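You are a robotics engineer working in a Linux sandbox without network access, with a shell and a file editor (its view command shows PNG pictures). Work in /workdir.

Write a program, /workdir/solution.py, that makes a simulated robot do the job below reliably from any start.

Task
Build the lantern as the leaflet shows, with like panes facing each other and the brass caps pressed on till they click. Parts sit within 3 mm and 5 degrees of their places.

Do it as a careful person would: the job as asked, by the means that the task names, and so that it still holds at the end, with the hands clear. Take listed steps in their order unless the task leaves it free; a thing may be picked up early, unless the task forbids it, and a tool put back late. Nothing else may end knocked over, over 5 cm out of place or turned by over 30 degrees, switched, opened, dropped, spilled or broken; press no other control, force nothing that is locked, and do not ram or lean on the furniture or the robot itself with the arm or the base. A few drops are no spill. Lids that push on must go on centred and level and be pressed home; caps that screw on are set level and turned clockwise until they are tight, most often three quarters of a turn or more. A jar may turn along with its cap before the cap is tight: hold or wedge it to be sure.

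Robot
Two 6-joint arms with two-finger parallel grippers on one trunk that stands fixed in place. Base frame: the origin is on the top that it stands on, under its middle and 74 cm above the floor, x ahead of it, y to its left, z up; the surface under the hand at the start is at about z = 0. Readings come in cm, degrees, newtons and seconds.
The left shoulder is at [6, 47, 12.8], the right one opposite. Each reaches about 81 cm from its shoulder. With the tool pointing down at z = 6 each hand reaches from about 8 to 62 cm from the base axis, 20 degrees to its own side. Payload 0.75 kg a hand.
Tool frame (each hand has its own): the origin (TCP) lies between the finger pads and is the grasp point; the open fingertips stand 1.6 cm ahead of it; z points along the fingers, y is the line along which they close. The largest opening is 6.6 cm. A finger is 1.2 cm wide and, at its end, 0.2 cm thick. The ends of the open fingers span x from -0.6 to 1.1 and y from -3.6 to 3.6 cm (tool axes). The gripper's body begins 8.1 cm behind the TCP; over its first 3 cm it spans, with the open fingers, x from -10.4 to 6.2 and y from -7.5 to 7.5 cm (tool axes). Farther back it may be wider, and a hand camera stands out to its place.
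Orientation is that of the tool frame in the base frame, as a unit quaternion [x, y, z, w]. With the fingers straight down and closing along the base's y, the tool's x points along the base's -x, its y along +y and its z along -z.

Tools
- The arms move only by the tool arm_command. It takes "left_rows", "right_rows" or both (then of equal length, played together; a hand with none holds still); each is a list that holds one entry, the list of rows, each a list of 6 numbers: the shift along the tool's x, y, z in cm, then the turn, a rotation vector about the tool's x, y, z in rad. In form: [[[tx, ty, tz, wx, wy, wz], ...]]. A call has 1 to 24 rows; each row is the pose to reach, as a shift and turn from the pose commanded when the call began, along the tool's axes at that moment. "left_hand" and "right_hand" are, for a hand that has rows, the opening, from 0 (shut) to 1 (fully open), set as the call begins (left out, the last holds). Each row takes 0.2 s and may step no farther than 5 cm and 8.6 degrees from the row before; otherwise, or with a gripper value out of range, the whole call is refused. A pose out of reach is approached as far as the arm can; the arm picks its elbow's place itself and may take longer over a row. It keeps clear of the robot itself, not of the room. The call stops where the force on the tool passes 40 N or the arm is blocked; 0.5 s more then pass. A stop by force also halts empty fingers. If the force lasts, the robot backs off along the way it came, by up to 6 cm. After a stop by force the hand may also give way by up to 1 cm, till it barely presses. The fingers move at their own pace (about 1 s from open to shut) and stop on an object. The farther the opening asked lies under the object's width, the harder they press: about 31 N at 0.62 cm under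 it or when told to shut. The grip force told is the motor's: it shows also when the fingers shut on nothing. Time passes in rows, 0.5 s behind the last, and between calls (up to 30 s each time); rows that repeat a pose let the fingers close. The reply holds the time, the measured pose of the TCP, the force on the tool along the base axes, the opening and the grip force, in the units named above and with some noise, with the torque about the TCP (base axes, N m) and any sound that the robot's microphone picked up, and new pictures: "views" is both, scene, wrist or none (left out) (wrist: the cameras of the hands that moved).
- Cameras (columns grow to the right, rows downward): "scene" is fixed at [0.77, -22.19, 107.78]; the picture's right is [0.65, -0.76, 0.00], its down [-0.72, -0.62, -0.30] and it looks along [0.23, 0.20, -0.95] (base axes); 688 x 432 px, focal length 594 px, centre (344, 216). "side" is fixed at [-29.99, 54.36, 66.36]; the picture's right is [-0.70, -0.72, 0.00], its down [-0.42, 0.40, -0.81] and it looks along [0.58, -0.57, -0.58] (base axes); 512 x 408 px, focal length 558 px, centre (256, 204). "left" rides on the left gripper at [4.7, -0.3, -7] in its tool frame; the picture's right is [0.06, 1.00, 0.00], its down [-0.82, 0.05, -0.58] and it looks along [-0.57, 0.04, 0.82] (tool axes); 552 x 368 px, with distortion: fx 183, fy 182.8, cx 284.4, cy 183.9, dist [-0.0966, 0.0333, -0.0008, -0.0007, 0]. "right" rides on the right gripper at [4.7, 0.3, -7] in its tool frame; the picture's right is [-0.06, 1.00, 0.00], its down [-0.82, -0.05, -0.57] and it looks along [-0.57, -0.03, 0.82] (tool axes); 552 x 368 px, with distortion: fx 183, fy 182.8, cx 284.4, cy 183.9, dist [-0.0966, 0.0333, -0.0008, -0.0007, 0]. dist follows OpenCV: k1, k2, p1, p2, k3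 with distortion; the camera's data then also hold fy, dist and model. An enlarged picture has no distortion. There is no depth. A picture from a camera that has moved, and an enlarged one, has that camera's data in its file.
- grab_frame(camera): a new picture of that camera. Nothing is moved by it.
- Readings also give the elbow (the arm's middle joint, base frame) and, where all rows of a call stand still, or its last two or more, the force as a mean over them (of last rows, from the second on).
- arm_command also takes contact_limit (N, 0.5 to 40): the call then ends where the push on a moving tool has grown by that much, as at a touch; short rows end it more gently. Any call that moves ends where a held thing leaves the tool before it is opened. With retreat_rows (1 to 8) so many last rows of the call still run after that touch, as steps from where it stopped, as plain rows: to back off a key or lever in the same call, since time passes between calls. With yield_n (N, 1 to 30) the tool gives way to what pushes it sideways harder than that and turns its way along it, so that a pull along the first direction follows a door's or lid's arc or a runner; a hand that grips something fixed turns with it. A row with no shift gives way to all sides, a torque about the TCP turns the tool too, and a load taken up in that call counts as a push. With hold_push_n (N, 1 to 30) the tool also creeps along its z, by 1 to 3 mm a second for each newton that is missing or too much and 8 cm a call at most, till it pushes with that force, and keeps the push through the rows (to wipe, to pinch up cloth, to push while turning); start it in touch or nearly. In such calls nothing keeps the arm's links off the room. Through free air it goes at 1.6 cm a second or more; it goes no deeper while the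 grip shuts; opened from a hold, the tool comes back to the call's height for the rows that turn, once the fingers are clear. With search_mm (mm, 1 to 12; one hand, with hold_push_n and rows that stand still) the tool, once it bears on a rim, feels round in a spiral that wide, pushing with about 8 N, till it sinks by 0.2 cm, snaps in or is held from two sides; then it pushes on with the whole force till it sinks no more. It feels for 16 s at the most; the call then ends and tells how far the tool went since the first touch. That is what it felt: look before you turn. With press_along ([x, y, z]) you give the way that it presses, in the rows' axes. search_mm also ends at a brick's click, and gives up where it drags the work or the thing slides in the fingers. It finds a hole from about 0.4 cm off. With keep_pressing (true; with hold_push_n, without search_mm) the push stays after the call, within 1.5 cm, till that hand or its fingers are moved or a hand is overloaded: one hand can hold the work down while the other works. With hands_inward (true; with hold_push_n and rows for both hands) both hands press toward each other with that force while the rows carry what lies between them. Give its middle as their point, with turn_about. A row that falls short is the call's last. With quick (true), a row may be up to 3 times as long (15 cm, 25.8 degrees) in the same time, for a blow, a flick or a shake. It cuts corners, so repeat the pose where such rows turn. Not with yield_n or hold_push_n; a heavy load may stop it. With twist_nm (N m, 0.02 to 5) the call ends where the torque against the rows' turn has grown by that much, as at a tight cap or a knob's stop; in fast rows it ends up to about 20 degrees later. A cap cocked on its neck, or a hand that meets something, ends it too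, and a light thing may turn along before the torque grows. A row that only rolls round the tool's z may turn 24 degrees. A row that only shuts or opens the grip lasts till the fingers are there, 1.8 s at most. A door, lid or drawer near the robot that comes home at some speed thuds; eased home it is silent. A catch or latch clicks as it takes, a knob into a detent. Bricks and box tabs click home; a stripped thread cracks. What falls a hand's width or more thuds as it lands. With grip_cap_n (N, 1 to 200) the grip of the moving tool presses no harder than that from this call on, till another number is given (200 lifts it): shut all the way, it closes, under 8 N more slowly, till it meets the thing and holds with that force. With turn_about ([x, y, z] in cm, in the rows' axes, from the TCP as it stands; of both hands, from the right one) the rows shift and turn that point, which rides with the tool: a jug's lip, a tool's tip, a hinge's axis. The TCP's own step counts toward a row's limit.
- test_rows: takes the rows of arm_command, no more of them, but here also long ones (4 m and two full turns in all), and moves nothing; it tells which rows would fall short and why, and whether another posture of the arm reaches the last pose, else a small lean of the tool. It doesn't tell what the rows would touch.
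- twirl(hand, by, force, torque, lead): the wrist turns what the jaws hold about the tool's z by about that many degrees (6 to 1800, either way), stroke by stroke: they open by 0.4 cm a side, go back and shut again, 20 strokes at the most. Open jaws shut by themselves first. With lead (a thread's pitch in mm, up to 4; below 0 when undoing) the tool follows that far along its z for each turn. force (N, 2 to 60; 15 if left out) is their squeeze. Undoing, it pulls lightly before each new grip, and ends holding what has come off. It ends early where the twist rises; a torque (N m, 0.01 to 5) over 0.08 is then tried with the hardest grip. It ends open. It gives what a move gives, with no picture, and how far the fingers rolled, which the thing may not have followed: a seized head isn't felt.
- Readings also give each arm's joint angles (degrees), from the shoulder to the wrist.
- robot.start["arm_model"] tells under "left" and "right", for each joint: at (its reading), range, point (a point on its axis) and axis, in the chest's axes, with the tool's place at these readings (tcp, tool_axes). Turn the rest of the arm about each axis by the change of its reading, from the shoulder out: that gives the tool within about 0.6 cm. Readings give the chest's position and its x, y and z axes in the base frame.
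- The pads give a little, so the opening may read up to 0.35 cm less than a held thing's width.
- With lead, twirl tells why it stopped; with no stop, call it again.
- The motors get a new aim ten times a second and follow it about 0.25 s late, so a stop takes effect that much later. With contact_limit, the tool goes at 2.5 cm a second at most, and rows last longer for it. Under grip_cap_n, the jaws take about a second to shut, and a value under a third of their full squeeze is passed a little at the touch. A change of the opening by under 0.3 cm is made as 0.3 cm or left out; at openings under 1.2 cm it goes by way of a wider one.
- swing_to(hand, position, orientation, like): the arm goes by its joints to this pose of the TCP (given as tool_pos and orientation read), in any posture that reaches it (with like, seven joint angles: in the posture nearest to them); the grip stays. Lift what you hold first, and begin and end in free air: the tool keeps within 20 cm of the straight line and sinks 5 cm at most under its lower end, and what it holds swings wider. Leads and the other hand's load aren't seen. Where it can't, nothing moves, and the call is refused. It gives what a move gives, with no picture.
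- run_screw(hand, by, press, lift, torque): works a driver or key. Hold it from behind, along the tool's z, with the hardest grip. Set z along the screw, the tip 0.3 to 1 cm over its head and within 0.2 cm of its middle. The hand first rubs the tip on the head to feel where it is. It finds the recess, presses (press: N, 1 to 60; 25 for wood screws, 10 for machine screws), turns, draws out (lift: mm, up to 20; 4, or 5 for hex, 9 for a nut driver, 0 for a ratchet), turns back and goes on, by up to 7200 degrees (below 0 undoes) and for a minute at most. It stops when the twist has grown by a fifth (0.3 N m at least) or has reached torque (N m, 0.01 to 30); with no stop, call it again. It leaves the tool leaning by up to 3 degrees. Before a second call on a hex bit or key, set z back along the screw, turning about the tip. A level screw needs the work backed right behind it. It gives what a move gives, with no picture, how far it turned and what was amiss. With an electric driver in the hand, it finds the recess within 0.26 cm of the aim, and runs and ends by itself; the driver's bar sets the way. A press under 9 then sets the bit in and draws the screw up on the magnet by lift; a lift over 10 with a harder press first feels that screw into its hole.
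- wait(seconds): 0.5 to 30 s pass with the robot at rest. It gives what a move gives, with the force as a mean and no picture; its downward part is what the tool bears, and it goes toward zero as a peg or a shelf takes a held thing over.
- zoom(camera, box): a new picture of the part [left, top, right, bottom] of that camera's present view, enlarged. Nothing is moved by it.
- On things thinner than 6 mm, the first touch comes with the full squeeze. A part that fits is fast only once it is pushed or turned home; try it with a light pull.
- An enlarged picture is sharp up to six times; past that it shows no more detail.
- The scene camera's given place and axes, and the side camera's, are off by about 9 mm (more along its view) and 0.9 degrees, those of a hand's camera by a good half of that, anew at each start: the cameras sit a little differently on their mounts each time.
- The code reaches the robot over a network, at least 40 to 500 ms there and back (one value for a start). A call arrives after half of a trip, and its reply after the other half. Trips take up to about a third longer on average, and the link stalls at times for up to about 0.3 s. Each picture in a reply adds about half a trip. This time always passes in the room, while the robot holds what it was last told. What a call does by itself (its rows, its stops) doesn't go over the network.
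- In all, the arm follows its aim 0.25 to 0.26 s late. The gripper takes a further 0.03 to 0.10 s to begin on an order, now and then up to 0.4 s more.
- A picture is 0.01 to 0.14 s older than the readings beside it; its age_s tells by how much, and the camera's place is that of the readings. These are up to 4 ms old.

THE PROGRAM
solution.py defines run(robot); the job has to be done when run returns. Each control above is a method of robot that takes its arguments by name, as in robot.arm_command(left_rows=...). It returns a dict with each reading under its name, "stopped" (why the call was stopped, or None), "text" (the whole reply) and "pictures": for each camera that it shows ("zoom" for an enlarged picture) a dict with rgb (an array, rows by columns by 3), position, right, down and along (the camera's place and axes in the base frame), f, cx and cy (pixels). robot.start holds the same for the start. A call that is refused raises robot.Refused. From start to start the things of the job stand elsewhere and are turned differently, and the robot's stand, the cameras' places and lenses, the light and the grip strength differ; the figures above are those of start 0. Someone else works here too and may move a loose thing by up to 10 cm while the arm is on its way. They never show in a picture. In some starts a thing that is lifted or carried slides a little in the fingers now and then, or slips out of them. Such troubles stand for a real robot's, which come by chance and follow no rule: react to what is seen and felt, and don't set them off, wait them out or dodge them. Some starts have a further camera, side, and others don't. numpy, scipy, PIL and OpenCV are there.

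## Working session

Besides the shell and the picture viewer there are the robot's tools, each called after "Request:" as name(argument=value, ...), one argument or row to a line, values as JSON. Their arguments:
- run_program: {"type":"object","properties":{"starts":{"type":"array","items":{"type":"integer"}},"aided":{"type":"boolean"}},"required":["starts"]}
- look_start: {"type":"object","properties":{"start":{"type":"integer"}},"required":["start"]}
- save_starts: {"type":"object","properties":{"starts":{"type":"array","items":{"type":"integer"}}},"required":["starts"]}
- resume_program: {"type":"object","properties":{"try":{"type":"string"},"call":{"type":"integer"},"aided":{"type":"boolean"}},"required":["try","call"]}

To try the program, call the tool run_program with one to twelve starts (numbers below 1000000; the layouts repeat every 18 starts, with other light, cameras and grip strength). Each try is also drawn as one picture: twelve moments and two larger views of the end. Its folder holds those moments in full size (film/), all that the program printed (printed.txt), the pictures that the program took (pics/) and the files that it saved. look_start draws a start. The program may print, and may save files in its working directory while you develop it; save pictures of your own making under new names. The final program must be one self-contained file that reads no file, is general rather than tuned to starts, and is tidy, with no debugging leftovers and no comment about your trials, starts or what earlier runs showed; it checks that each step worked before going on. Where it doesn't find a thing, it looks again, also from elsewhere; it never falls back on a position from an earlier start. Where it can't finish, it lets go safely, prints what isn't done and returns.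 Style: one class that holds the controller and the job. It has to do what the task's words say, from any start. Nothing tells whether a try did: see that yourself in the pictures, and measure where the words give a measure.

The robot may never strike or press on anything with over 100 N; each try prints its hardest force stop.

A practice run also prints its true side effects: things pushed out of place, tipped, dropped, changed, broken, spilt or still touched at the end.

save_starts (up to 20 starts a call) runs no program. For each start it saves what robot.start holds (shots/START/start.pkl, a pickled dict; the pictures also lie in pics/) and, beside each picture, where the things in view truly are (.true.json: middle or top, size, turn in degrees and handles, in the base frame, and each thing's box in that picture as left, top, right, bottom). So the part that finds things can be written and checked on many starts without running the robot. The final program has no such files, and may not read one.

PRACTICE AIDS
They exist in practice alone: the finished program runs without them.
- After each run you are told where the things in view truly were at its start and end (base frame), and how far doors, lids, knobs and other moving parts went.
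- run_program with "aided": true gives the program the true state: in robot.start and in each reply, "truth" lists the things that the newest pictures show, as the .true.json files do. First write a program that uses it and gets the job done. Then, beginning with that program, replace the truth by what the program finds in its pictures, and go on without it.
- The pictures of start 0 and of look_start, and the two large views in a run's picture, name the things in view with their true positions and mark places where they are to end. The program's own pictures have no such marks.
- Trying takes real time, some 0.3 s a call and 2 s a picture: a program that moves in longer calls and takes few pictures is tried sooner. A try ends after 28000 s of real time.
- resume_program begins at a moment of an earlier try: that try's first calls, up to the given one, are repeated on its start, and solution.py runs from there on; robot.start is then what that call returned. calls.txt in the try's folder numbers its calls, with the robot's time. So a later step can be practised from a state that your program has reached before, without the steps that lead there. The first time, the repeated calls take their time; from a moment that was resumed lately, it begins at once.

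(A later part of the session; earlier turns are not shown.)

```bash
cd /workdir; cat src/a_geometry.py src/b_kit.py
```

```text
"""Builds the lantern of the leaflet with two arms.

All places are kept in the board's frame: its origin lies on the table under the middle of the mat,
x points away from the robot and z up. Lengths are in cm and joint angles in degrees. Cameras and
parts are located by fitting the edges of a model of the kit to the pictures.
"""
import itertools
from types import SimpleNamespace as Record

import cv2
import numpy as np
from scipy.spatial import ConvexHull
from scipy.spatial.transform import Rotation

HANDS = ("left", "right")
UP = np.array([0.0, 0.0, 1.0])


# ---------------------------------------------------------------- poses

def pose(rotation=None, position=(0, 0, 0)):
    T = np.eye(4)
    T[:3, 3] = position
    if rotation is not None:
        T[:3, :3] = rotation
    return T


def at(x, y, z, yaw=0.0):
    return pose(spin(2, yaw), (x, y, z))


def spin(axis, degrees):
    """Rotation matrices about the x, y or z axis (0, 1, 2), for one angle or an array of them."""
    angle = np.radians(degrees)
    i, j = (axis + 1) % 3, (axis + 2) % 3
    R = np.zeros(np.shape(angle) + (3, 3))
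    R[..., axis, axis] = 1
    R[..., i, i] = R[..., j, j] = np.cos(angle)
    R[..., j, i] = np.sin(angle)
    R[..., i, j] = -R[..., j, i]
    return R


def inverse(T):
    return pose(T[:3, :3].T, -T[:3, :3].T @ T[:3, 3])


def apply(T, points):
    return np.asarray(points, float) @ T[:3, :3].T + T[:3, 3]


def shifted(T, shift):
    return pose(T[:3, :3], T[:3, 3] + shift)


def nudged(T, step):
    """T after a shift and a turn (a rotation vector, about T's origin), both in the outer axes."""
    return pose(Rotation.from_rotvec(step[3:]).as_matrix() @ T[:3, :3], T[:3, 3] + step[:3])


def nudged_about(T, step, pivot):
    return nudged(pose(None, pivot), step) @ shifted(T, -pivot)


def nudged_against(T, step):
    """Where a camera at T must be to see the world as if that had taken the step about the camera."""
    R = Rotation.from_rotvec(-step[3:]).as_matrix()
    return pose(R @ T[:3, :3], T[:3, 3] - R @ step[:3])


def offset(A, B):
    """The step that nudges B to A; both may be stacks of poses."""
    turn = Rotation.from_matrix(A[..., :3, :3] @ np.swapaxes(B[..., :3, :3], -1, -2))
    return np.concatenate([A[..., :3, 3] - B[..., :3, 3], turn.as_rotvec()], -1)


def unit(v):
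    return v / (np.linalg.norm(v, axis=-1, keepdims=True) + 1e-12)


def angle_between(a, b):
    return float(np.degrees(np.arccos(np.clip(unit(a) @ unit(b), -1, 1))))


def spread(shift, turn, axes=np.eye(3)):
    """Covariance of a pose from its standard deviations (cm, degrees) along the given axes."""
    deviations = np.r_[np.broadcast_to(shift, 3), np.radians(np.broadcast_to(turn, 3))]
    A = np.kron(np.eye(2), axes) * deviations
    return A @ A.T


def leaning(azimuth, lean, roll=0.0):
    """Tool axes that point down, leaning towards the azimuth; at roll 0 the camera is the low side."""
    return spin(2, azimuth) @ spin(1, 180.0 - lean) @ spin(2, roll)


def about(covariance, lever):
    """The covariance of a pose that shifts and turns about a point; its origin lies `lever` from there."""
    carry = np.eye(6)
    carry[:3, 3:] = np.cross(np.eye(3), lever).T
    return carry @ covariance @ carry.T


# ---------------------------------------------------------------- shapes

def hull(points):
    """A convex solid: its planes, and its edges as rows of both ends, both normals and sharpness."""
    points = np.asarray(points, float)
    h = ConvexHull(points)
    edges = []
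    for i, neighbours in enumerate(h.neighbors):
        for k, j in enumerate(neighbours):
            n, m = h.equations[i, :3], h.equations[j, :3]
            if i < j and n @ m < 0.9999:
                a, b = points[np.delete(h.simplices[i], k)]
                edges.append(np.r_[a, b, n, m, n @ m < 0.6])
    centre = (points.min(0) + points.max(0)) / 2
    return Record(planes=np.unique(h.equations.round(6), axis=0), edges=np.array(edges), centre=centre,
                  radius=np.linalg.norm(points - centre, axis=1).max())


def box(xs, ys, zs, bevel=0.0):
    corners = np.array(list(itertools.product(xs, ys, zs)), float)
    inward = np.sign(corners.mean(0) - corners) * bevel
    return hull(np.unique(np.vstack([corners + inward * (1 - keep) for keep in np.eye(3)]), axis=0))


def ring(radius, z, centre=(0, 0), sides=28):
    a = (np.arange(sides) + 0.5) * 2 * np.pi / sides
    radius = radius * 2 / (1 + np.cos(np.pi / sides))
    return np.c_[centre[0] + radius * np.cos(a), centre[1] + radius * np.sin(a), np.full(sides, z)]


def square(half, z, centre=(0, 0)):
    return np.array([[centre[0] + i * half, centre[1] + j * half, z] for i, j in CORNERS])


def turned(*profile, sides=28):
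    """A convex solid of revolution about z from pairs of radius and height."""
    return hull(np.vstack([ring(r, z, sides=sides) for r, z in profile]))


def lines(points, normal=UP, closed=True):
    """Edges that are drawn on a face, like the rim of a hole."""
    points = np.asarray(points, float)
    ends = zip(points, np.roll(points, -1, 0)) if closed else zip(points[:-1], points[1:])
    return np.array([np.r_[a, b, normal, normal, 1] for a, b in ends])


def along_edges(edges, counts):
    """Points spread evenly over the edges, and the index of the edge that each lies on."""
    index = np.repeat(np.arange(len(edges)), counts)
    share = (np.arange(len(index)) - np.repeat(np.cumsum(counts) - counts, counts) + 0.5) / counts[index]
    return edges[index, :3] + share[:, None] * (edges[index, 3:6] - edges[index, :3]), index


def shape(solids, marks=(), grain=0.7):
    """Convex solids and marks on them, with points on their edges for clearance checks."""
    edges = np.vstack([s.edges for s in solids])
    counts = np.ceil(np.linalg.norm(edges[:, 3:6] - edges[:, :3], axis=1) / grain).astype(int)
    points = np.vstack([edges[:, :3], along_edges(edges, counts)[0]])
    points = points[np.unique((points * 2 / grain).round(), axis=0, return_index=True)[1]]
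    centre = (points.min(0) + points.max(0)) / 2
    return Record(solids=solids, edges=np.vstack([edges, *marks]), points=points, centre=centre,
                  radius=np.linalg.norm(points - centre, axis=1).max())


def depth_outside(solid, points):
    """How far the points lie outside the solid; never more than their true distance."""
    return (points @ solid.planes[:, :3].T + solid.planes[:, 3]).max(-1)


def hidden(eye, points, bodies, grown=-0.03):
    """Which of the points lie behind or within one of the bodies, grown by so much, seen from the eye."""
    result = np.zeros(len(points), bool)
    for body in bodies:
        into = inverse(body.T)
        start, rays = apply(into, eye), (points - eye) @ into[:3, :3].T
        lengths = (rays * rays).sum(1)
        for solid in body.shape.solids:
            share = np.clip(rays @ (solid.centre - start) / lengths, 0, 1)
            miss = ((start + share[:, None] * rays - solid.centre) ** 2).sum(1)
            near = np.flatnonzero((miss < (solid.radius + grown) ** 2) & ~result)
            height = solid.planes[:, :3] @ start + solid.planes[:, 3] - grown
            if len(near) and height.max() > 0:
                rate = rays[near] @ solid.planes[:, :3].T + 1e-12
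                crossing = -height / rate
                enter = np.where(rate < 0, crossing, 0).max(1)
                result[near] = np.maximum(enter, 0) < np.minimum(np.where(rate > 0, crossing, 1).min(1), 1)
    return result


def floor_under(points, bodies):
    """The height of the highest surface of the bodies that is below each point or round it."""
    floor = np.zeros(len(points))
    for body in bodies:
        for solid in body.shape.solids:
            normals = solid.planes[:, :3] @ body.T[:3, :3].T
            rise = normals[:, 2] + 1e-9
            z = (normals @ body.T[:3, 3] - solid.planes[:, 3] - points[:, :2] @ normals[:, :2].T) / rise
            top, bottom = z[:, rise > 0].min(1), z[:, rise < 0].max(1)
            floor = np.where((bottom < top) & (bottom < points[:, 2]), np.maximum(floor, top), floor)
    return floor


def let_down(shape, T, floors):
    """The pose in which a shape at T comes to lie on the floors, tipped as they make it."""
    for _ in range(3):
        points, centre = apply(T, shape.points), apply(T, shape.centre)
        lifts = floor_under(points + 3 * UP, floors) - points[:, 2]
        planes = ConvexHull(np.c_[(points - centre)[:, :2], lifts], qhull_options="QJ").equations
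        planes = planes[planes[:, 2] > 0.1]
        heights = -planes[:, 3] / planes[:, 2]
        T = nudged_about(T, np.r_[0, 0, heights.min(), np.cross(UP, planes[heights.argmin(), :3])], centre)
    return T


# ---------------------------------------------------------------- the kit

CORNERS = ((-1, -1), (1, -1), (1, 1), (-1, 1))
BOARD_TOP, MAT_TOP = 1.4, 1.6
BASE_HEIGHT, SOCKET_DEPTH, RECESS_DEPTH, POST_PITCH = 2.6, 1.6, 1.6, 5.0
POST_HEIGHT, PIN_HEIGHT, PANE_HEIGHT, FRAME_HEIGHT, PLUG_HEIGHT = 10.5, 2.3, 10.4, 1.4, 0.8
POST_RACK = [at(8.5, y, 3.2) for y in (16.5, 23.0, 29.5, 36.0)]
PANE_RACK = [at(7.5, y, 1.4) for y in (-16.5, -22.7, -28.9, -35.1)]
FRAME_REST = at(-5.5, 28.0, 2.3)
RACK_DEPTH = 1.6


def post_shape():
    """The origin lies in the post's shoulder; the grooves are in its +x and -y faces."""
    tenon = hull(np.vstack([square(0.71, 0), square(0.71, -1.42), square(0.53, -SOCKET_DEPTH)]))
    pin = turned((0.45, POST_HEIGHT), (0.45, POST_HEIGHT + 1.7), (0.18, POST_HEIGHT + PIN_HEIGHT), sides=16)
    grooves = []
    for R in (np.eye(3), spin(2, -90)):
        grooves += [lines([R @ (1.1, y, z) for z in (0, POST_HEIGHT)], R[:, 0], False) for y in (-0.35, 0.35)]
        notch = ((1.1, -0.35), (0.55, -0.35), (0.55, 0.35), (1.1, 0.35))
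        grooves.append(lines([R @ (x, y, POST_HEIGHT) for x, y in notch], closed=False))
    return shape([box((-1.1, 1.1), (-1.1, 1.1), (0, POST_HEIGHT)), tenon, pin], grooves)


def flip(degrees):
    """A pane's turn in its own plane, about its middle."""
    return pose(spin(1, degrees), (0, 0, PANE_HEIGHT / 2)) @ at(0, 0, -PANE_HEIGHT / 2)


def corner_places(pitch=POST_PITCH):
    return [(i * pitch, j * pitch) for i, j in CORNERS]


SHAPES = {
    "board": shape([box((-14.5, 14.5), (-40, 40), (0, BOARD_TOP)),
                    box((-9.5, 9.5), (-9.5, 9.5), (BOARD_TOP, MAT_TOP)),
                    box((6.5, 10.5), (13.75, 38.75), (BOARD_TOP, 3.2)),
                    box((2.0, 13.0), (-37.5, -14.1), (BOARD_TOP, 3.0)),
                    box((-11.5, -10.5), (20, 36), (BOARD_TOP, 2.3)), box((-0.5, 0.5), (20, 36), (BOARD_TOP, 2.3))],
                   [lines(square(0.765, 3.2, T[:2, 3])) for T in POST_RACK], grain=1.5),
    "base": shape([box((-7, 7), (-7, 7), (0, BASE_HEIGHT))],
                  [lines(square(0.765, BASE_HEIGHT, c)) for c in corner_places()]
                  + [lines(ring(2.09, BASE_HEIGHT))]),
    "post": post_shape(),
    "pane": shape([box((-4.35, 4.35), (-0.3, 0.3), (0, PANE_HEIGHT))]),
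    "frame": shape([box((-6.8, 6.8), (-6.8, 6.8), (0, FRAME_HEIGHT))],
                   [lines(ring(0.55, FRAME_HEIGHT, c, 12)) for c in corner_places()]
                   + [lines(ring(3.05, FRAME_HEIGHT))]),
    "candle": shape([turned((2.0, 0), (2.0, 4.0)), turned((0.25, 4.0), (0.45, 4.7), (0.1, 5.9), sides=12)]),
    "cap": shape([turned((0.9, 0), (0.9, 1.25), (0.78, 1.6), (0.5, 1.87), (0.15, 2.0))], grain=0.4),
    "lid": shape([turned((2.7, 0), (2.9, 0.3), (2.9, PLUG_HEIGHT)), turned((3.7, PLUG_HEIGHT), (3.7, 1.4), (1.0, 2.0)),
                  turned((1.0, 2.0), (1.0, 4.0), (0.8, 4.2))]),
    "lantern": shape([box((-7, 7), (-7, 7), (0, BASE_HEIGHT + POST_HEIGHT + FRAME_HEIGHT))]),
    "leaflet": shape([hull([(x, y, z) for x, z in ((0, 0), (14.5, 27), (25, 0)) for y in (-20.7, 20.7)])], grain=1.5),
}
TABLE = shape([box((-90, 90), (-110, 110), (-5, 0))], grain=50)

# How each kind of part is held: the pads' points on it with the azimuths that the tool may lean
# towards (None: any), how far ahead of the TCP they touch, its width there, the opening on the way
# to it and from it, how far the fingers draw back, how far it sinks into its place, and its mass.
SQUARE = (0, 90, 180, 270)
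HANDLING = {
    "candle": Record(pads=[((0, 0, 3.25), None)], ahead=0.5, width=4.0, wide=6.4, loose=5.2, back=5.0,
                     sink=RECESS_DEPTH, mass=0.04),
    "post": Record(pads=[((0, 0, z), SQUARE) for z in (5.7, 7.7, 8.9)], ahead=0.4, width=2.2, wide=4.2, loose=3.6,
                   back=7.5, sink=SOCKET_DEPTH, mass=0.035),
    "pane": Record(pads=[((x, 0, z), (0, 180)) for x in (0, -1.2, 1.2, -2.2, 2.2) for z in (7.3, 8.3, 9.3)]
                   + [((3.25 * side, 0, z), (90 + 90 * side,)) for side in (-1, 1) for z in (9.3, 8, 6.7, 5.4)],
                   ahead=0.8, width=0.6, wide=2.8, loose=1.8, back=6.0, sink=POST_HEIGHT, mass=0.06),
    "face": Record(pads=[((0, 0, 0.8), None)], ahead=1.6, wide=4.5, loose=4.5, back=3.0, sink=0),
    "frame": Record(pads=[(spin(2, a) @ (4.925, 0, 0.7), (a - 90, a + 90)) for a in SQUARE], ahead=0.4, width=3.75,
                    wide=5.8, loose=4.8, back=4.5, sink=PIN_HEIGHT, mass=0.11),
    "cap": Record(pads=[((0, 0, 1.0), None)], ahead=1.0, width=1.8, wide=3.8, loose=3.0, back=3.5,
                  sink=PIN_HEIGHT - FRAME_HEIGHT, mass=0.03),
    "dome": Record(pads=[((0, 0, 2.5), None)], ahead=1.6, wide=0.45, loose=0.45, back=2.5, sink=0),
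    "lid": Record(pads=[((0, 0, 3.2), None)], ahead=0.8, width=2.0, wide=4.4, loose=3.4, back=4.0,
                  sink=PLUG_HEIGHT, mass=0.04),
}
FIRM_HOLD = 7.5  # Where a tall part is best held: it has length to slide, and the hand stays above the rest.
ROUND = ("candle", "cap", "lid")
FLOORS = ("table", "board", "base", "frame")

# What gives each kind of part away: its tint, points that have it, and the tilts at which it comes to rest.
LOOKS = {
    "candle": Record(tint="white", points=np.vstack([ring(r, z, sides=8) for r in (0.8, 1.4) for z in (2.2, 3.6)]), tilts=(0, 90)),
    "post": Record(tint="brass", points=np.vstack([ring(0.2, POST_HEIGHT + z, sides=4) for z in (0.5, 1.0, 1.5)]), tilts=(90,)),
    "pane": Record(tint=None, points=np.array(list(itertools.product((-3, -1, 1, 3), (0,), (1.7, 4, 6.4, 8.7)))), tilts=(90,)),
    "frame": Record(tint=None, points=square(5, 0.7), tilts=(0,)),
    "cap": Record(tint="brass", points=np.vstack([ring(0.6, z, sides=8) for z in (0.3, 0.9, 1.4)]), tilts=(0, 90)),
    "lid": Record(tint="orange", points=np.vstack([ring(0.6, z, sides=8) for z in (2.8, 3.7)]), tilts=(0, 22)),
}


def new_part(kind, T=None):
    return Record(kind=kind, shape=SHAPES[kind], T=T, placed=False, lost=T is None, misses=[], haunts=[],
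                  tint=LOOKS[kind].tint if kind in LOOKS else None)


def shade_chart():
    """Points on the flat tops of the kit and on the table round it, and how bright they are."""
    x, y = [a.ravel() for a in np.meshgrid(np.arange(-19.2, 16.5, 1.9), np.arange(-44.65, 45, 1.9))]
    z, shade = np.zeros(len(x)), np.full(len(x), 0.6)
    for (x0, x1, y0, y1), top, value in (((-14.5, 14.5, -40, 40), BOARD_TOP, 1.0), ((-9.5, 9.5, -9.5, 9.5), MAT_TOP, 0.15),
                                         ((-7, 7, -7, 7), 4.2, 0.35), ((6.5, 10.5, 13.75, 38.75), 3.2, 0.2),
                                         ((2, 13, -37.5, -14.1), 3.0, 0.2), ((-12.3, 1.3, 21.2, 34.8), 3.7, 1.0)):
        within = (x > x0) & (x < x1) & (y > y0) & (y < y1)
        z[within], shade[within] = top, value
    return np.c_[x, y, z], shade.astype(np.float32)
```

```bash
cd /workdir; cat src/e_control.py src/f_looking.py
```

```text
# ---------------------------------------------------------------- the job

class LanternBuilder:
    """Drives both arms, keeps track of the kit and builds the lantern."""

    def __init__(self, robot):
        self.robot = robot
        self.lenses = robot.start["pictures"]
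        self.rng = np.random.default_rng(0)
        self.arms = [self.new_arm(name, side) for name, side in zip(HANDS, (-1, 1))]
        self.bodies = []
        self.cameras = {}
        self.board_colours = {}
        self.robot_pose = np.eye(4)
        self.snapped = False
        self.candle, self.lid, *self.caps = map(new_part, ["candle", "lid"] + ["cap"] * 4)
        self.posts = {}
        self.read(robot.start)

    def new_arm(self, name, side):
        start = self.robot.start
        tool = pose(Rotation.from_quat(start[name + "_orientation"]).as_matrix(), start[name + "_tool_pos"])
        return Record(name=name, side=side, shoulder=pose(None, SHOULDER * (1, -side, 1)), q=None, aim=None,
                      factors=LEAD_FACTORS.copy(), factor_doubt=np.diag(LEAD_DEVIATIONS.ravel() ** 2),
                      width=FULL_OPENING, held=None, grip=None, sightings=[],
                      mount=inverse(tool) @ camera_pose(start["pictures"][name]),
                      calibration=np.zeros(len(CALIBRATION_PRIOR)), doubt=np.diag(CALIBRATION_PRIOR ** 2))

    def other(self, arm):
        return self.arms[arm is self.arms[0]]

    # ------------------------------------------------------------ readings and kinematics

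    def read(self, reply):
        """Takes in a reply. The tool's pose is told more finely than the joints, so both are used."""
        self.snapped |= any(sound in reply["text"].lower() for sound in ("snap", "click"))
        weights = 1 / np.r_[[0.012] * 3, [0.0009] * 3]
        for arm in self.arms:
            q = np.delete(np.array(reply[arm.name + "_joint angles"], float), 2)
            told = pose(Rotation.from_quat(reply[arm.name + "_orientation"]).as_matrix(),
                        reply[arm.name + "_tool_pos"])
            J = tool_jacobian(arm.side, q) * weights[:, None]
            miss = offset(told, arm.shoulder @ link_poses(arm.side, q)[3]) * weights
            arm.q = q + np.linalg.solve(J.T @ J + np.eye(6) / 0.035 ** 2, J.T @ miss)
            arm.width = reply[arm.name + "_width"]
            arm.force = np.array(reply[arm.name + "_wrist_force"])
            if arm.held:
                arm.held.T = self.tool(arm) @ arm.grip
                if arm.width < 0.4 * HANDLING[arm.held.kind].width:
                    arm.held.lost, arm.held = True, None

    def foot(self, arm, calibration):
        return self.robot_pose @ arm.shoulder @ small_poses(calibration[..., 8:14])

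    def links(self, arm, q=None, calibration=None):
        q = arm.q if q is None else q
        calibration = arm.calibration if calibration is None else calibration
        foot = self.foot(arm, calibration)
        return [foot @ T for T in link_poses(arm.side, q + joint_errors(q, calibration))]

    def tool(self, arm, q=None):
        """Where the tool truly is at these joint readings."""
        return self.links(arm, q)[3]

    def eye(self, arm, q, calibration):
        return self.links(arm, q, calibration)[3] @ arm.mount @ small_poses(calibration[..., 14:])

    def solve(self, arm, T):
        """The joint readings at which the tool truly has these poses."""
        true = joint_angles(arm.side, inverse(self.foot(arm, arm.calibration)) @ T)
        return true - joint_errors(true - arm.calibration[:6], arm.calibration)

    # ------------------------------------------------------------ moving

    def send(self, arm, aims, opening=None):
        """Plays joint aims as rows. Tells whether they all ran."""
        poses, last = [link_poses(arm.side, arm.aim)[3]], arm.aim
        for aim in aims:
            step = offset(link_poses(arm.side, aim)[3], poses[-1])
            count = int(max(np.linalg.norm(step[:3]) / 4.6, np.degrees(np.linalg.norm(step[3:])) / 8.2)) + 1
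            poses += list(link_poses(arm.side, np.linspace(last, aim, count + 1)[1:])[3])
            last = aim
        hand = {} if opening is None else {arm.name + "_hand": float(np.clip(opening / FULL_OPENING, 0, 1))}
        for first in range(0, len(poses) - 1, 24):
            rows = offset(inverse(poses[first]) @ np.array(poses[first + 1:first + 25]), np.eye(4))
            reply = self.robot.arm_command(**{arm.name + "_rows": [rows.tolist()]}, **hand)
            self.read(reply)
            hand = {}
            if reply["stopped"] or "out of reach" in reply["text"]:
                self.take_aim(arm, arm.q)
                return False
        arm.aim = last
        return True

    def aims_for(self, arm, q, directions):
        """The aims that bring the joints to q when they move in these directions (0: at rest)."""
        aims = q + (lead_terms(arm.side, q, directions) * arm.factors).sum(-1)
        if arm.held:
            weight = 0.0981 * HANDLING[arm.held.kind].mass
            aims -= weight * lever_arms(arm.side, q, apply(arm.grip, arm.held.shape.centre)) / STIFFNESS
        return aims

    def take_aim(self, arm, q):
        """Rows count from the commanded pose; a swing to a posture close by makes that pose known."""
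        aim = self.aims_for(arm, q, np.zeros(6))
        T = arm.shoulder @ link_poses(arm.side, aim)[3]
        try:
            self.read(self.robot.swing_to(hand=arm.name, position=T[:3, 3].tolist(),
                                          orientation=Rotation.from_matrix(T[:3, :3]).as_quat().tolist(),
                                          like=np.insert(aim, 2, 0).tolist()))
        except self.robot.Refused:
            aim = self.aims_for(arm, arm.q, np.zeros(6))
        arm.aim = aim

    def follow(self, arm, path, opening=None, touching=False):
        """Leads the joints along a path, each aim running ahead by what friction holds back."""
        start = trailing = arm.q
        directions = []
        for q in path:
            trailing = np.clip(trailing, q - 0.03, q + 0.03)
            directions.append((q - trailing) / 0.03)
        aims = list(self.aims_for(arm, np.array(path), np.array(directions)))
        done = self.send(arm, aims + aims[-1:], opening)
        if done and not touching:
            self.learn_leads(arm, start, path[-1], directions[-1])
        return done

    def learn_leads(self, arm, start, goal, directions):
        """Updates the lead factors from where the joints have come to rest in free air."""
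        moved = arm.q - start
        directions = np.where(abs(goal - start) > 0.08, directions, np.where(abs(moved) > 0.12, np.sign(moved), 0))
        used = np.flatnonzero(abs(directions) > 0.9)
        arm.factor_doubt += np.kron(np.eye(6), np.diag([0.02 + 0.05 * min(abs(moved).max() / 30, 1), 0, 0, 0]) ** 2)
        H = (np.eye(6)[:, :, None] * lead_terms(arm.side, arm.q, directions)).reshape(6, 24)[used]
        miss = (arm.aim - self.aims_for(arm, arm.q, directions))[used]
        wobble = np.linalg.inv(tool_jacobian(arm.side, arm.q))[used, 3:] * np.radians(0.22)
        S = H @ arm.factor_doubt @ H.T + wobble @ wobble.T + 0.07 ** 2 * np.eye(len(used))
        if len(used) and miss @ np.linalg.solve(S, miss) < 60:
            gain = np.linalg.solve(S, H @ arm.factor_doubt).T
            arm.factors += (gain @ miss).reshape(6, 4)
            arm.factor_doubt -= gain @ H @ arm.factor_doubt

    def forget_leads(self, arm):
        """Leads that were learnt while the hand touched something are wrong, so the learning starts anew."""
        arm.factors, arm.factor_doubt = LEAD_FACTORS.copy(), np.diag(LEAD_DEVIATIONS.ravel() ** 2)

    def set_fingers(self, arm, opening):
        return self.send(arm, [arm.aim] * 3, opening)

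    def glide(self, arm, T, pace=1.0, opening=None, touching=False):
        """Moves the tool in a straight line, by pace cm a row. Tells whether it could."""
        start = self.tool(arm)
        step = offset(T, start)
        count = int(max(np.linalg.norm(step[:3]), np.degrees(np.linalg.norm(step[3:])) / 3) / pace) + 1
        path = self.solve(arm, np.array([nudged(start, step * (k + 1) / count) for k in range(count)]))
        if not np.isfinite(path).all() or abs(np.diff(np.vstack([arm.q, path]), axis=0)).max() > 25:
            return False
        return self.follow(arm, path, opening, touching)

    def settle(self, arm, T, point=(0, 0, 0), within=0.1, rounds=4, pace=0.6):
        """Glides to T, and again till this point of the tool is where T wants it. Tells the miss."""
        goal = T
        for _ in range(rounds):
            if not self.glide(arm, goal, pace):
                return np.inf
            now = self.tool(arm)
            miss = apply(T, point) - apply(now, point)
            askew = np.degrees(np.linalg.norm(offset(T, now)[3:])) > 1.0
            if np.linalg.norm(miss * (1, 1, 0.5)) < within and not askew:
                break
            goal = T if askew else shifted(now, miss)
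        return np.linalg.norm(miss * (1, 1, 0.5))

    def arm_bodies(self, arm, q=None, width=None):
        """The links from the turret out, then the two fingers."""
        links = self.links(arm, q)
        half = (arm.width if width is None else width) / 2
        return ([Record(shape=s, T=T) for s, T in zip(LINK_SHAPES, links)]
                + [Record(shape=s, T=links[3] @ at(0, side * half, 0)) for s, side in zip(FINGERS, (-1, 1))])

    def surroundings(self, arm):
        return self.without(arm.held) + self.arm_bodies(self.other(arm))

    def clearance(self, arm, q, things, limit, width=None):
        """Room between the things and the arm in this posture, with what it holds."""
        parts = self.arm_bodies(arm, q, width)[2:]
        if arm.held:
            parts.append(Record(shape=arm.held.shape, T=parts[1].T @ arm.grip))
        return least_gap(parts, things, min(limit, self.room_at_foot(arm, parts[1:], limit + 2) - 1.5))

    def room_at_foot(self, arm, parts, limit):
        """The robot keeps a hand well away from its own arm's foot."""
        return least_gap(parts, [Record(shape=FOOT_ZONE, T=self.robot_pose @ arm.shoulder)], limit)

    def home(self, arm):
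        return np.array([-8.0, -32.0, 118.0, 0.0, 72.0, 0.0])

    def route(self, arm, goal, margin):
        """Postures to pass on the way to the goal that keep the margin, or None."""
        things = self.surroundings(arm)
        ends = [(self.tool(arm, q)[:3, 3], self.clearance(arm, q, things, margin)) for q in (arm.q, goal)]

        def clear(a, b):
            count = int(self.effort(arm, a, b) * 2.5) + 2
            for q in sorted(np.linspace(a, b, count + 1)[1:], key=lambda q: abs(q - (a + b) / 2).sum()):
                place = self.tool(arm, q)[:3, 3]
                need = min(margin, *(gap - 0.3 + 0.2 * np.linalg.norm(place - end) for end, gap in ends))
                if self.clearance(arm, q, things, need) < need:
                    return False
            return True

        def raised(q, lift, fold):
            return np.clip(q + (0, -lift, fold, 0, 0, 0), JOINT_RANGE[0] - 5, JOINT_RANGE[1] + 3)

        ways = [[]]
        for lift, fold in ((7, 0), (14, 0), (20, 12), (28, 5), (35, 30)):
            first, second = raised(arm.q, lift, fold), raised(goal, lift, fold)
            ways += [[(first + second) / 2], [first, second]]
        ways += [[self.home(arm)], [raised(arm.q, 14, 0), self.home(arm), raised(goal, 14, 0)]]
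        for _ in range(40):
            ways.append([raised(q + self.rng.normal(size=6) * (12, 0, 0, 15, 15, 30), *self.rng.uniform(-5, 35, 2))
                         for q in (arm.q, goal)])
        for way in ways:
            stops = [arm.q, *way, goal]
            if all(clear(a, b) for a, b in zip(stops, stops[1:])):
                return stops
        return None

    def effort(self, arm, a, b):
        """The rows that a move by the joints takes at full pace."""
        T = link_poses(arm.side, np.linspace(a, b, 9))[3]
        steps = offset(T[1:], T[:-1])
        return 8 * max(np.linalg.norm(steps[:, :3], axis=1).max() / 3.8,
                       np.degrees(np.linalg.norm(steps[:, 3:], axis=1)).max() / 7.5, abs(b - a).max() / 80)

    def travel(self, arm, goal, margin=2.5, opening=None):
        """Takes the arm through free air to a posture, sending the other arm home if it is in the way."""
        if not np.isfinite(goal).all():
            return False
        other = self.other(arm)
        crowded = self.clearance(arm, goal, self.arm_bodies(other), 3) < 3
        stops = None if crowded else self.route(arm, goal, margin)
        if stops is None and abs(other.q - self.home(other)).max() > 5:
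            self.go_through(other, self.route(other, self.home(other), margin))
        return self.go_through(arm, stops or self.route(arm, goal, margin) or self.route(arm, goal, margin / 2), opening)

    def go_through(self, arm, stops, opening=None):
        if stops is None:
            return False
        path = []
        for a, b in zip(stops, stops[1:]):
            count = int(self.effort(arm, a, b)) + 4
            pace = np.minimum(np.minimum(np.arange(count) + 1, count - np.arange(count)), 3)
            path += list(a + np.outer(np.cumsum(pace) / pace.sum(), b - a))
        done = self.follow(arm, path, opening)
        if done and np.linalg.norm((self.tool(arm) - self.tool(arm, path[-1]))[:3, 3]) > 1.1:
            print("RESET LEADS", arm.q - path[-1])  #D
            self.forget_leads(arm)
        return done

    # ------------------------------------------------------------ looking

    def add(self, kind, T):
        self.bodies.append(new_part(kind, T))
        return self.bodies[-1]

    def all_of(self, kind):
        return [b for b in self.bodies if b.kind == kind]

    def without(self, *parts):
        return [b for b in self.bodies if not any(b is part for part in parts)]

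    def eye_jacobian(self, arm, q):
        """The camera's poses in these postures, and how they change with the calibration."""
        count = len(arm.calibration)
        T = self.eye(arm, q[:, None], arm.calibration + np.vstack([np.zeros(count), 1e-3 * np.eye(count)]))
        steps = offset(T[:, 1:].reshape(-1, 4, 4), np.repeat(T[:, 0], count, 0))
        return T[:, 0], steps.reshape(len(q), count, 6).transpose(0, 2, 1) * 1e3

    def camera(self, name, q=None):
        """The pose of a camera and its covariance."""
        if name not in HANDS:
            return self.cameras[name].T, self.cameras[name].covariance
        arm = self.arms[HANDS.index(name)]
        (T,), (J,) = self.eye_jacobian(arm, (arm.q if q is None else q)[None])
        return T, J @ arm.doubt @ J.T + spread(0.08, 0.15)

    def look(self, name, points=None, most=6.0):
        """A picture, enlarged up to `most` times so that it just holds the points."""
        lens = self.lenses[name]
        size = np.array(lens["rgb"].shape[1::-1], float)
        middle, factor = size / 2, 1.0
        if points is not None:
            local = apply(inverse(self.camera(name)[0]), points)
            uv = np.clip(local[:, :2] / np.maximum(local[:, 2:], 0.1), -1.6, 1.6)
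            k1, k2 = lens["dist"][:2] if "dist" in lens else (0, 0)
            r2 = (uv * uv).sum(1, keepdims=True)
            uv = np.clip(uv * (1 + k1 * r2 + k2 * r2 * r2) * lens["f"] + (lens["cx"], lens["cy"]), 0, size)
            middle = (uv.min(0) + uv.max(0)) / 2
            factor = np.clip((size / (np.ptp(uv, axis=0) + 8)).min(), 1, most)
        half = size / factor / 2
        middle = np.clip(middle, half, size - half)
        reply = self.robot.zoom(camera=name, box=np.r_[middle - half, middle + half].round().astype(int).tolist())
        return self.view_of(name, reply["pictures"]["zoom"])

    def view_of(self, name, picture):
        q = self.arms[HANDS.index(name)].q if name in HANDS else None
        view = make_view(picture, *self.camera(name, q))
        view.name, view.q, view.prior = name, q, view.T
        for arm in self.arms:
            if arm.name == name:
                view.riders = [Record(shape=b.shape, T=inverse(view.T) @ b.T) for b in self.arm_bodies(arm)]
            else:
                view.blockers += self.arm_bodies(arm)
        return view

    def scenery(self):
        return [b for b in self.bodies if b.kind not in ("robot", "table")]

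    def edge_groups(self, views, bodies, step):
        """The visible edges of the bodies, as `search_edges` takes them."""
        groups = []
        for view in views:
            found = [edge_geometry(view, b.T, *visible_edges(view, b, self.without(b) + [b], step, -20)) for b in bodies]
            groups.append((view, np.vstack([f[0] for f in found]), np.vstack([f[2] for f in found])))
        return groups

    def register(self, view):
        """Finds a camera that may be well off its expected pose. Tells whether the kit was found."""
        landmarks = [b for b in self.bodies if b.kind in ("board", "base", "frame", "post", "pane")]
        view.blockers += [b for b in self.bodies if not any(b is m for m in landmarks + view.blockers)]
        points, shades = shade_chart()
        shown = in_picture(view, points, -50) & ~hidden(view.T[:3, 3], points, landmarks + view.blockers)
        best = Record(match=-1)
        for _ in range(3):
            view.T = view.prior
            covariance = view.covariance
            if np.trace(covariance[:3, :3]) > 0.6 ** 2 and shown.sum() > 40:
                step = search_shades(view, points[shown], shades[shown], view.T[:3, 3], covariance, self.rng)
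                view.T, covariance = nudged_against(view.T, step), spread(0.5, 0.8)
            step = search_edges(self.edge_groups([view], landmarks, 14), view.T[:3, 3], covariance, self.rng)
            view.T = nudged_against(view.T, step)
            adjust([view], landmarks, [], (6, 4, 3, 2, 1.5, 1.2, 1.2))
            if view.match > best.match:
                best = Record(T=view.T, match=view.match, count=view.count, fitted=view.fitted)
            if view.match > 0.55:
                break
        vars(view).update(vars(best))
        bare = points[(shades == 1) & in_picture(view, points)]
        column, row = project(view, bare[~unseen(view, bare, self.bodies)]).astype(int).T
        if len(row) > 30:
            self.board_colours.setdefault(view.name, []).append(np.median(colour_terms(view.rgb[row, column]), 0))
        return view.match > 0.5 and view.count > 200

    def learn(self, view):
        """Improves a camera's calibration from a picture in which the kit was found well."""
        if view.match < 0.35 or view.count < 100:
            return
        if view.name not in HANDS:
            self.cameras[view.name] = Record(T=view.T, covariance=view.fitted + spread(0.1, 0.06))
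            return
        arm = self.arms[HANDS.index(view.name)]
        arm.sightings.append((view.q, view.T, np.linalg.inv(4 * view.fitted + spread(0.05, 0.1))))
        q, seen, weights = map(np.array, zip(*arm.sightings))
        for _ in range(3):
            T, J = self.eye_jacobian(arm, q)
            miss = offset(seen, T)
            surprise = np.einsum("ni,nij,nj->n", miss, weights, miss)
            W = weights / (1 + surprise / (20 + 2 * np.median(surprise)))[:, None, None]
            arm.doubt = np.linalg.inv(np.diag(CALIBRATION_PRIOR ** -2.0) + (J.transpose(0, 2, 1) @ W @ J).sum(0))
            arm.calibration = arm.calibration + arm.doubt @ (np.einsum("nia,nij,nj->a", J, W, miss)
                                                             - arm.calibration / CALIBRATION_PRIOR ** 2)

    def find_board(self):
        """Finds the board in the first pictures and from then on keeps all places in its frame."""
        self.add("board", np.eye(4))
        self.base = self.add("base", at(0, 0, MAT_TOP))
        self.frame = self.add("frame", FRAME_REST)
        for kind, rack in (("post", POST_RACK), ("pane", PANE_RACK)):
            for T in rack:
                self.add(kind, T)
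        pictures = {name: p for name, p in self.lenses.items() if name not in HANDS}
        best = None
        for x, y, yaw in itertools.product((28, 38), (-10, 0), (0,)):
            self.robot_pose = inverse(at(x, y, 0, yaw))
            self.cameras["scene"] = Record(T=self.robot_pose @ camera_pose(pictures["scene"]),
                                           covariance=spread(0.8, 0.7))
            view = self.view_of("scene", pictures["scene"])
            points, shades = shade_chart()
            shown = ~hidden(view.T[:3, 3], points, self.bodies + view.blockers)
            guess = inverse(nudged(np.eye(4), search_shades(view, points[shown], shades[shown], np.zeros(3),
                                                            spread((5, 5, 0), (0, 0, 8)), self.rng)))
            self.robot_pose = guess @ self.robot_pose
            self.cameras["scene"].T = guess @ view.T
            view = self.view_of("scene", pictures["scene"])
            self.register(view)
            if best is None or view.match > best.view.match:
                best = Record(view=view, robot_pose=self.robot_pose)
            if view.match > 0.55:
                break
        self.robot_pose = best.robot_pose
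        self.learn(best.view)
        views = [best.view]
        for name in pictures.keys() - {"scene"}:
            self.cameras[name] = Record(T=self.robot_pose @ camera_pose(pictures[name]), covariance=spread(1.2, 0.8))
            view = self.view_of(name, pictures[name])
            if self.register(view):
                self.learn(view)
                views.append(view)
            else:
                del self.cameras[name]
        self.bodies += [Record(kind="robot", shape=FIXED_ROBOT, T=self.robot_pose),
                        Record(kind="table", shape=TABLE, T=np.eye(4))]
        self.leaflet = self.add("leaflet", at(18.5, 0, 0))
        self.measure(views, [(self.leaflet, spread((2.5, 3.5, 0.05), (0.05, 0.5, 4)))])

    def measure(self, views, doubts):
        """Fits the cameras and some bodies, given with their covariances, to the pictures."""
        for view in views:
            view.blockers += [b for b in self.bodies if b.kind in ("robot", "table")]
        for body, covariance in doubts:
            body.prior, body.covariance = body.T, covariance
        for body, covariance in doubts:
            if np.trace(covariance[:3, :3]) > 0.2 ** 2:
                groups = self.edge_groups(views, [body], 7)
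                body.T = nudged(body.T, search_edges(groups, body.T[:3, 3], covariance, self.rng))
        adjust(views, self.scenery(), [body for body, _ in doubts])

    def viewpoints(self, arm, target, distances, slants):
        """Postures that show the target clear of the fingers, slanted by these angles from above."""
        mount = pose(spin(0, -20)) @ inverse(arm.mount @ small_poses(arm.calibration[14:]))
        T = np.array([pose(leaning(azimuth, slant, 90 + roll), target) @ at(0, 0, -distance) @ mount
                      for azimuth in range(0, 360, 20) for slant in slants for distance in distances
                      for roll in range(0, 360, 30)])
        q = self.solve(arm, T)
        return q[strain(q) < 1]

    def survey(self, arm, target):
        """Looks at a place from the posture that tells most about the arm's calibration."""
        options = self.viewpoints(arm, np.r_[target, BOARD_TOP], (33, 38), (10, 25, 40))
        _, J = self.eye_jacobian(arm, options)
        gain = np.linalg.slogdet(J @ arm.doubt @ J.transpose(0, 2, 1) + spread(0.1, 0.2))[1]
        margin = 3.5 if len(arm.sightings) > 1 else 6.0
        things = self.bodies
        for q in options[np.argsort(3 * strain(options) + abs(options - arm.q).max(1) / 60 - gain)]:
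            if self.clearance(arm, q, things, margin) >= margin and self.travel(arm, q, margin, FULL_OPENING):
                view = self.look(arm.name)
                if self.register(view):
                    self.learn(view)
                return [view]
        return []

    def calibrate(self, arm):
        """Lets a hand look over its side of the board till its pictures agree with its joints."""
        views = []
        places = [(x, -arm.side * y) for x, y in ((0, 3), (0, 12), (-12, 8), (2, 28), (8, 3), (-3, 0))]
        for turn, place in enumerate(places * 3):
            views += self.survey(arm, place)
            if turn >= len(places) - 1:
                priors = [self.camera(arm.name, view.q) for view in views]
                arm.sightings = []
                for view, (T, covariance) in zip(views, priors):
                    view.prior, view.covariance = T, covariance + spread(0.15, 0.25)
                    if self.register(view) and np.linalg.norm(offset(view.T, T)[:3]) < 1:
                        self.learn(view)
                if len(arm.sightings) >= 5:
                    break
        self.travel(arm, self.home(arm))
        return views if len(arm.sightings) >= 5 else []
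```

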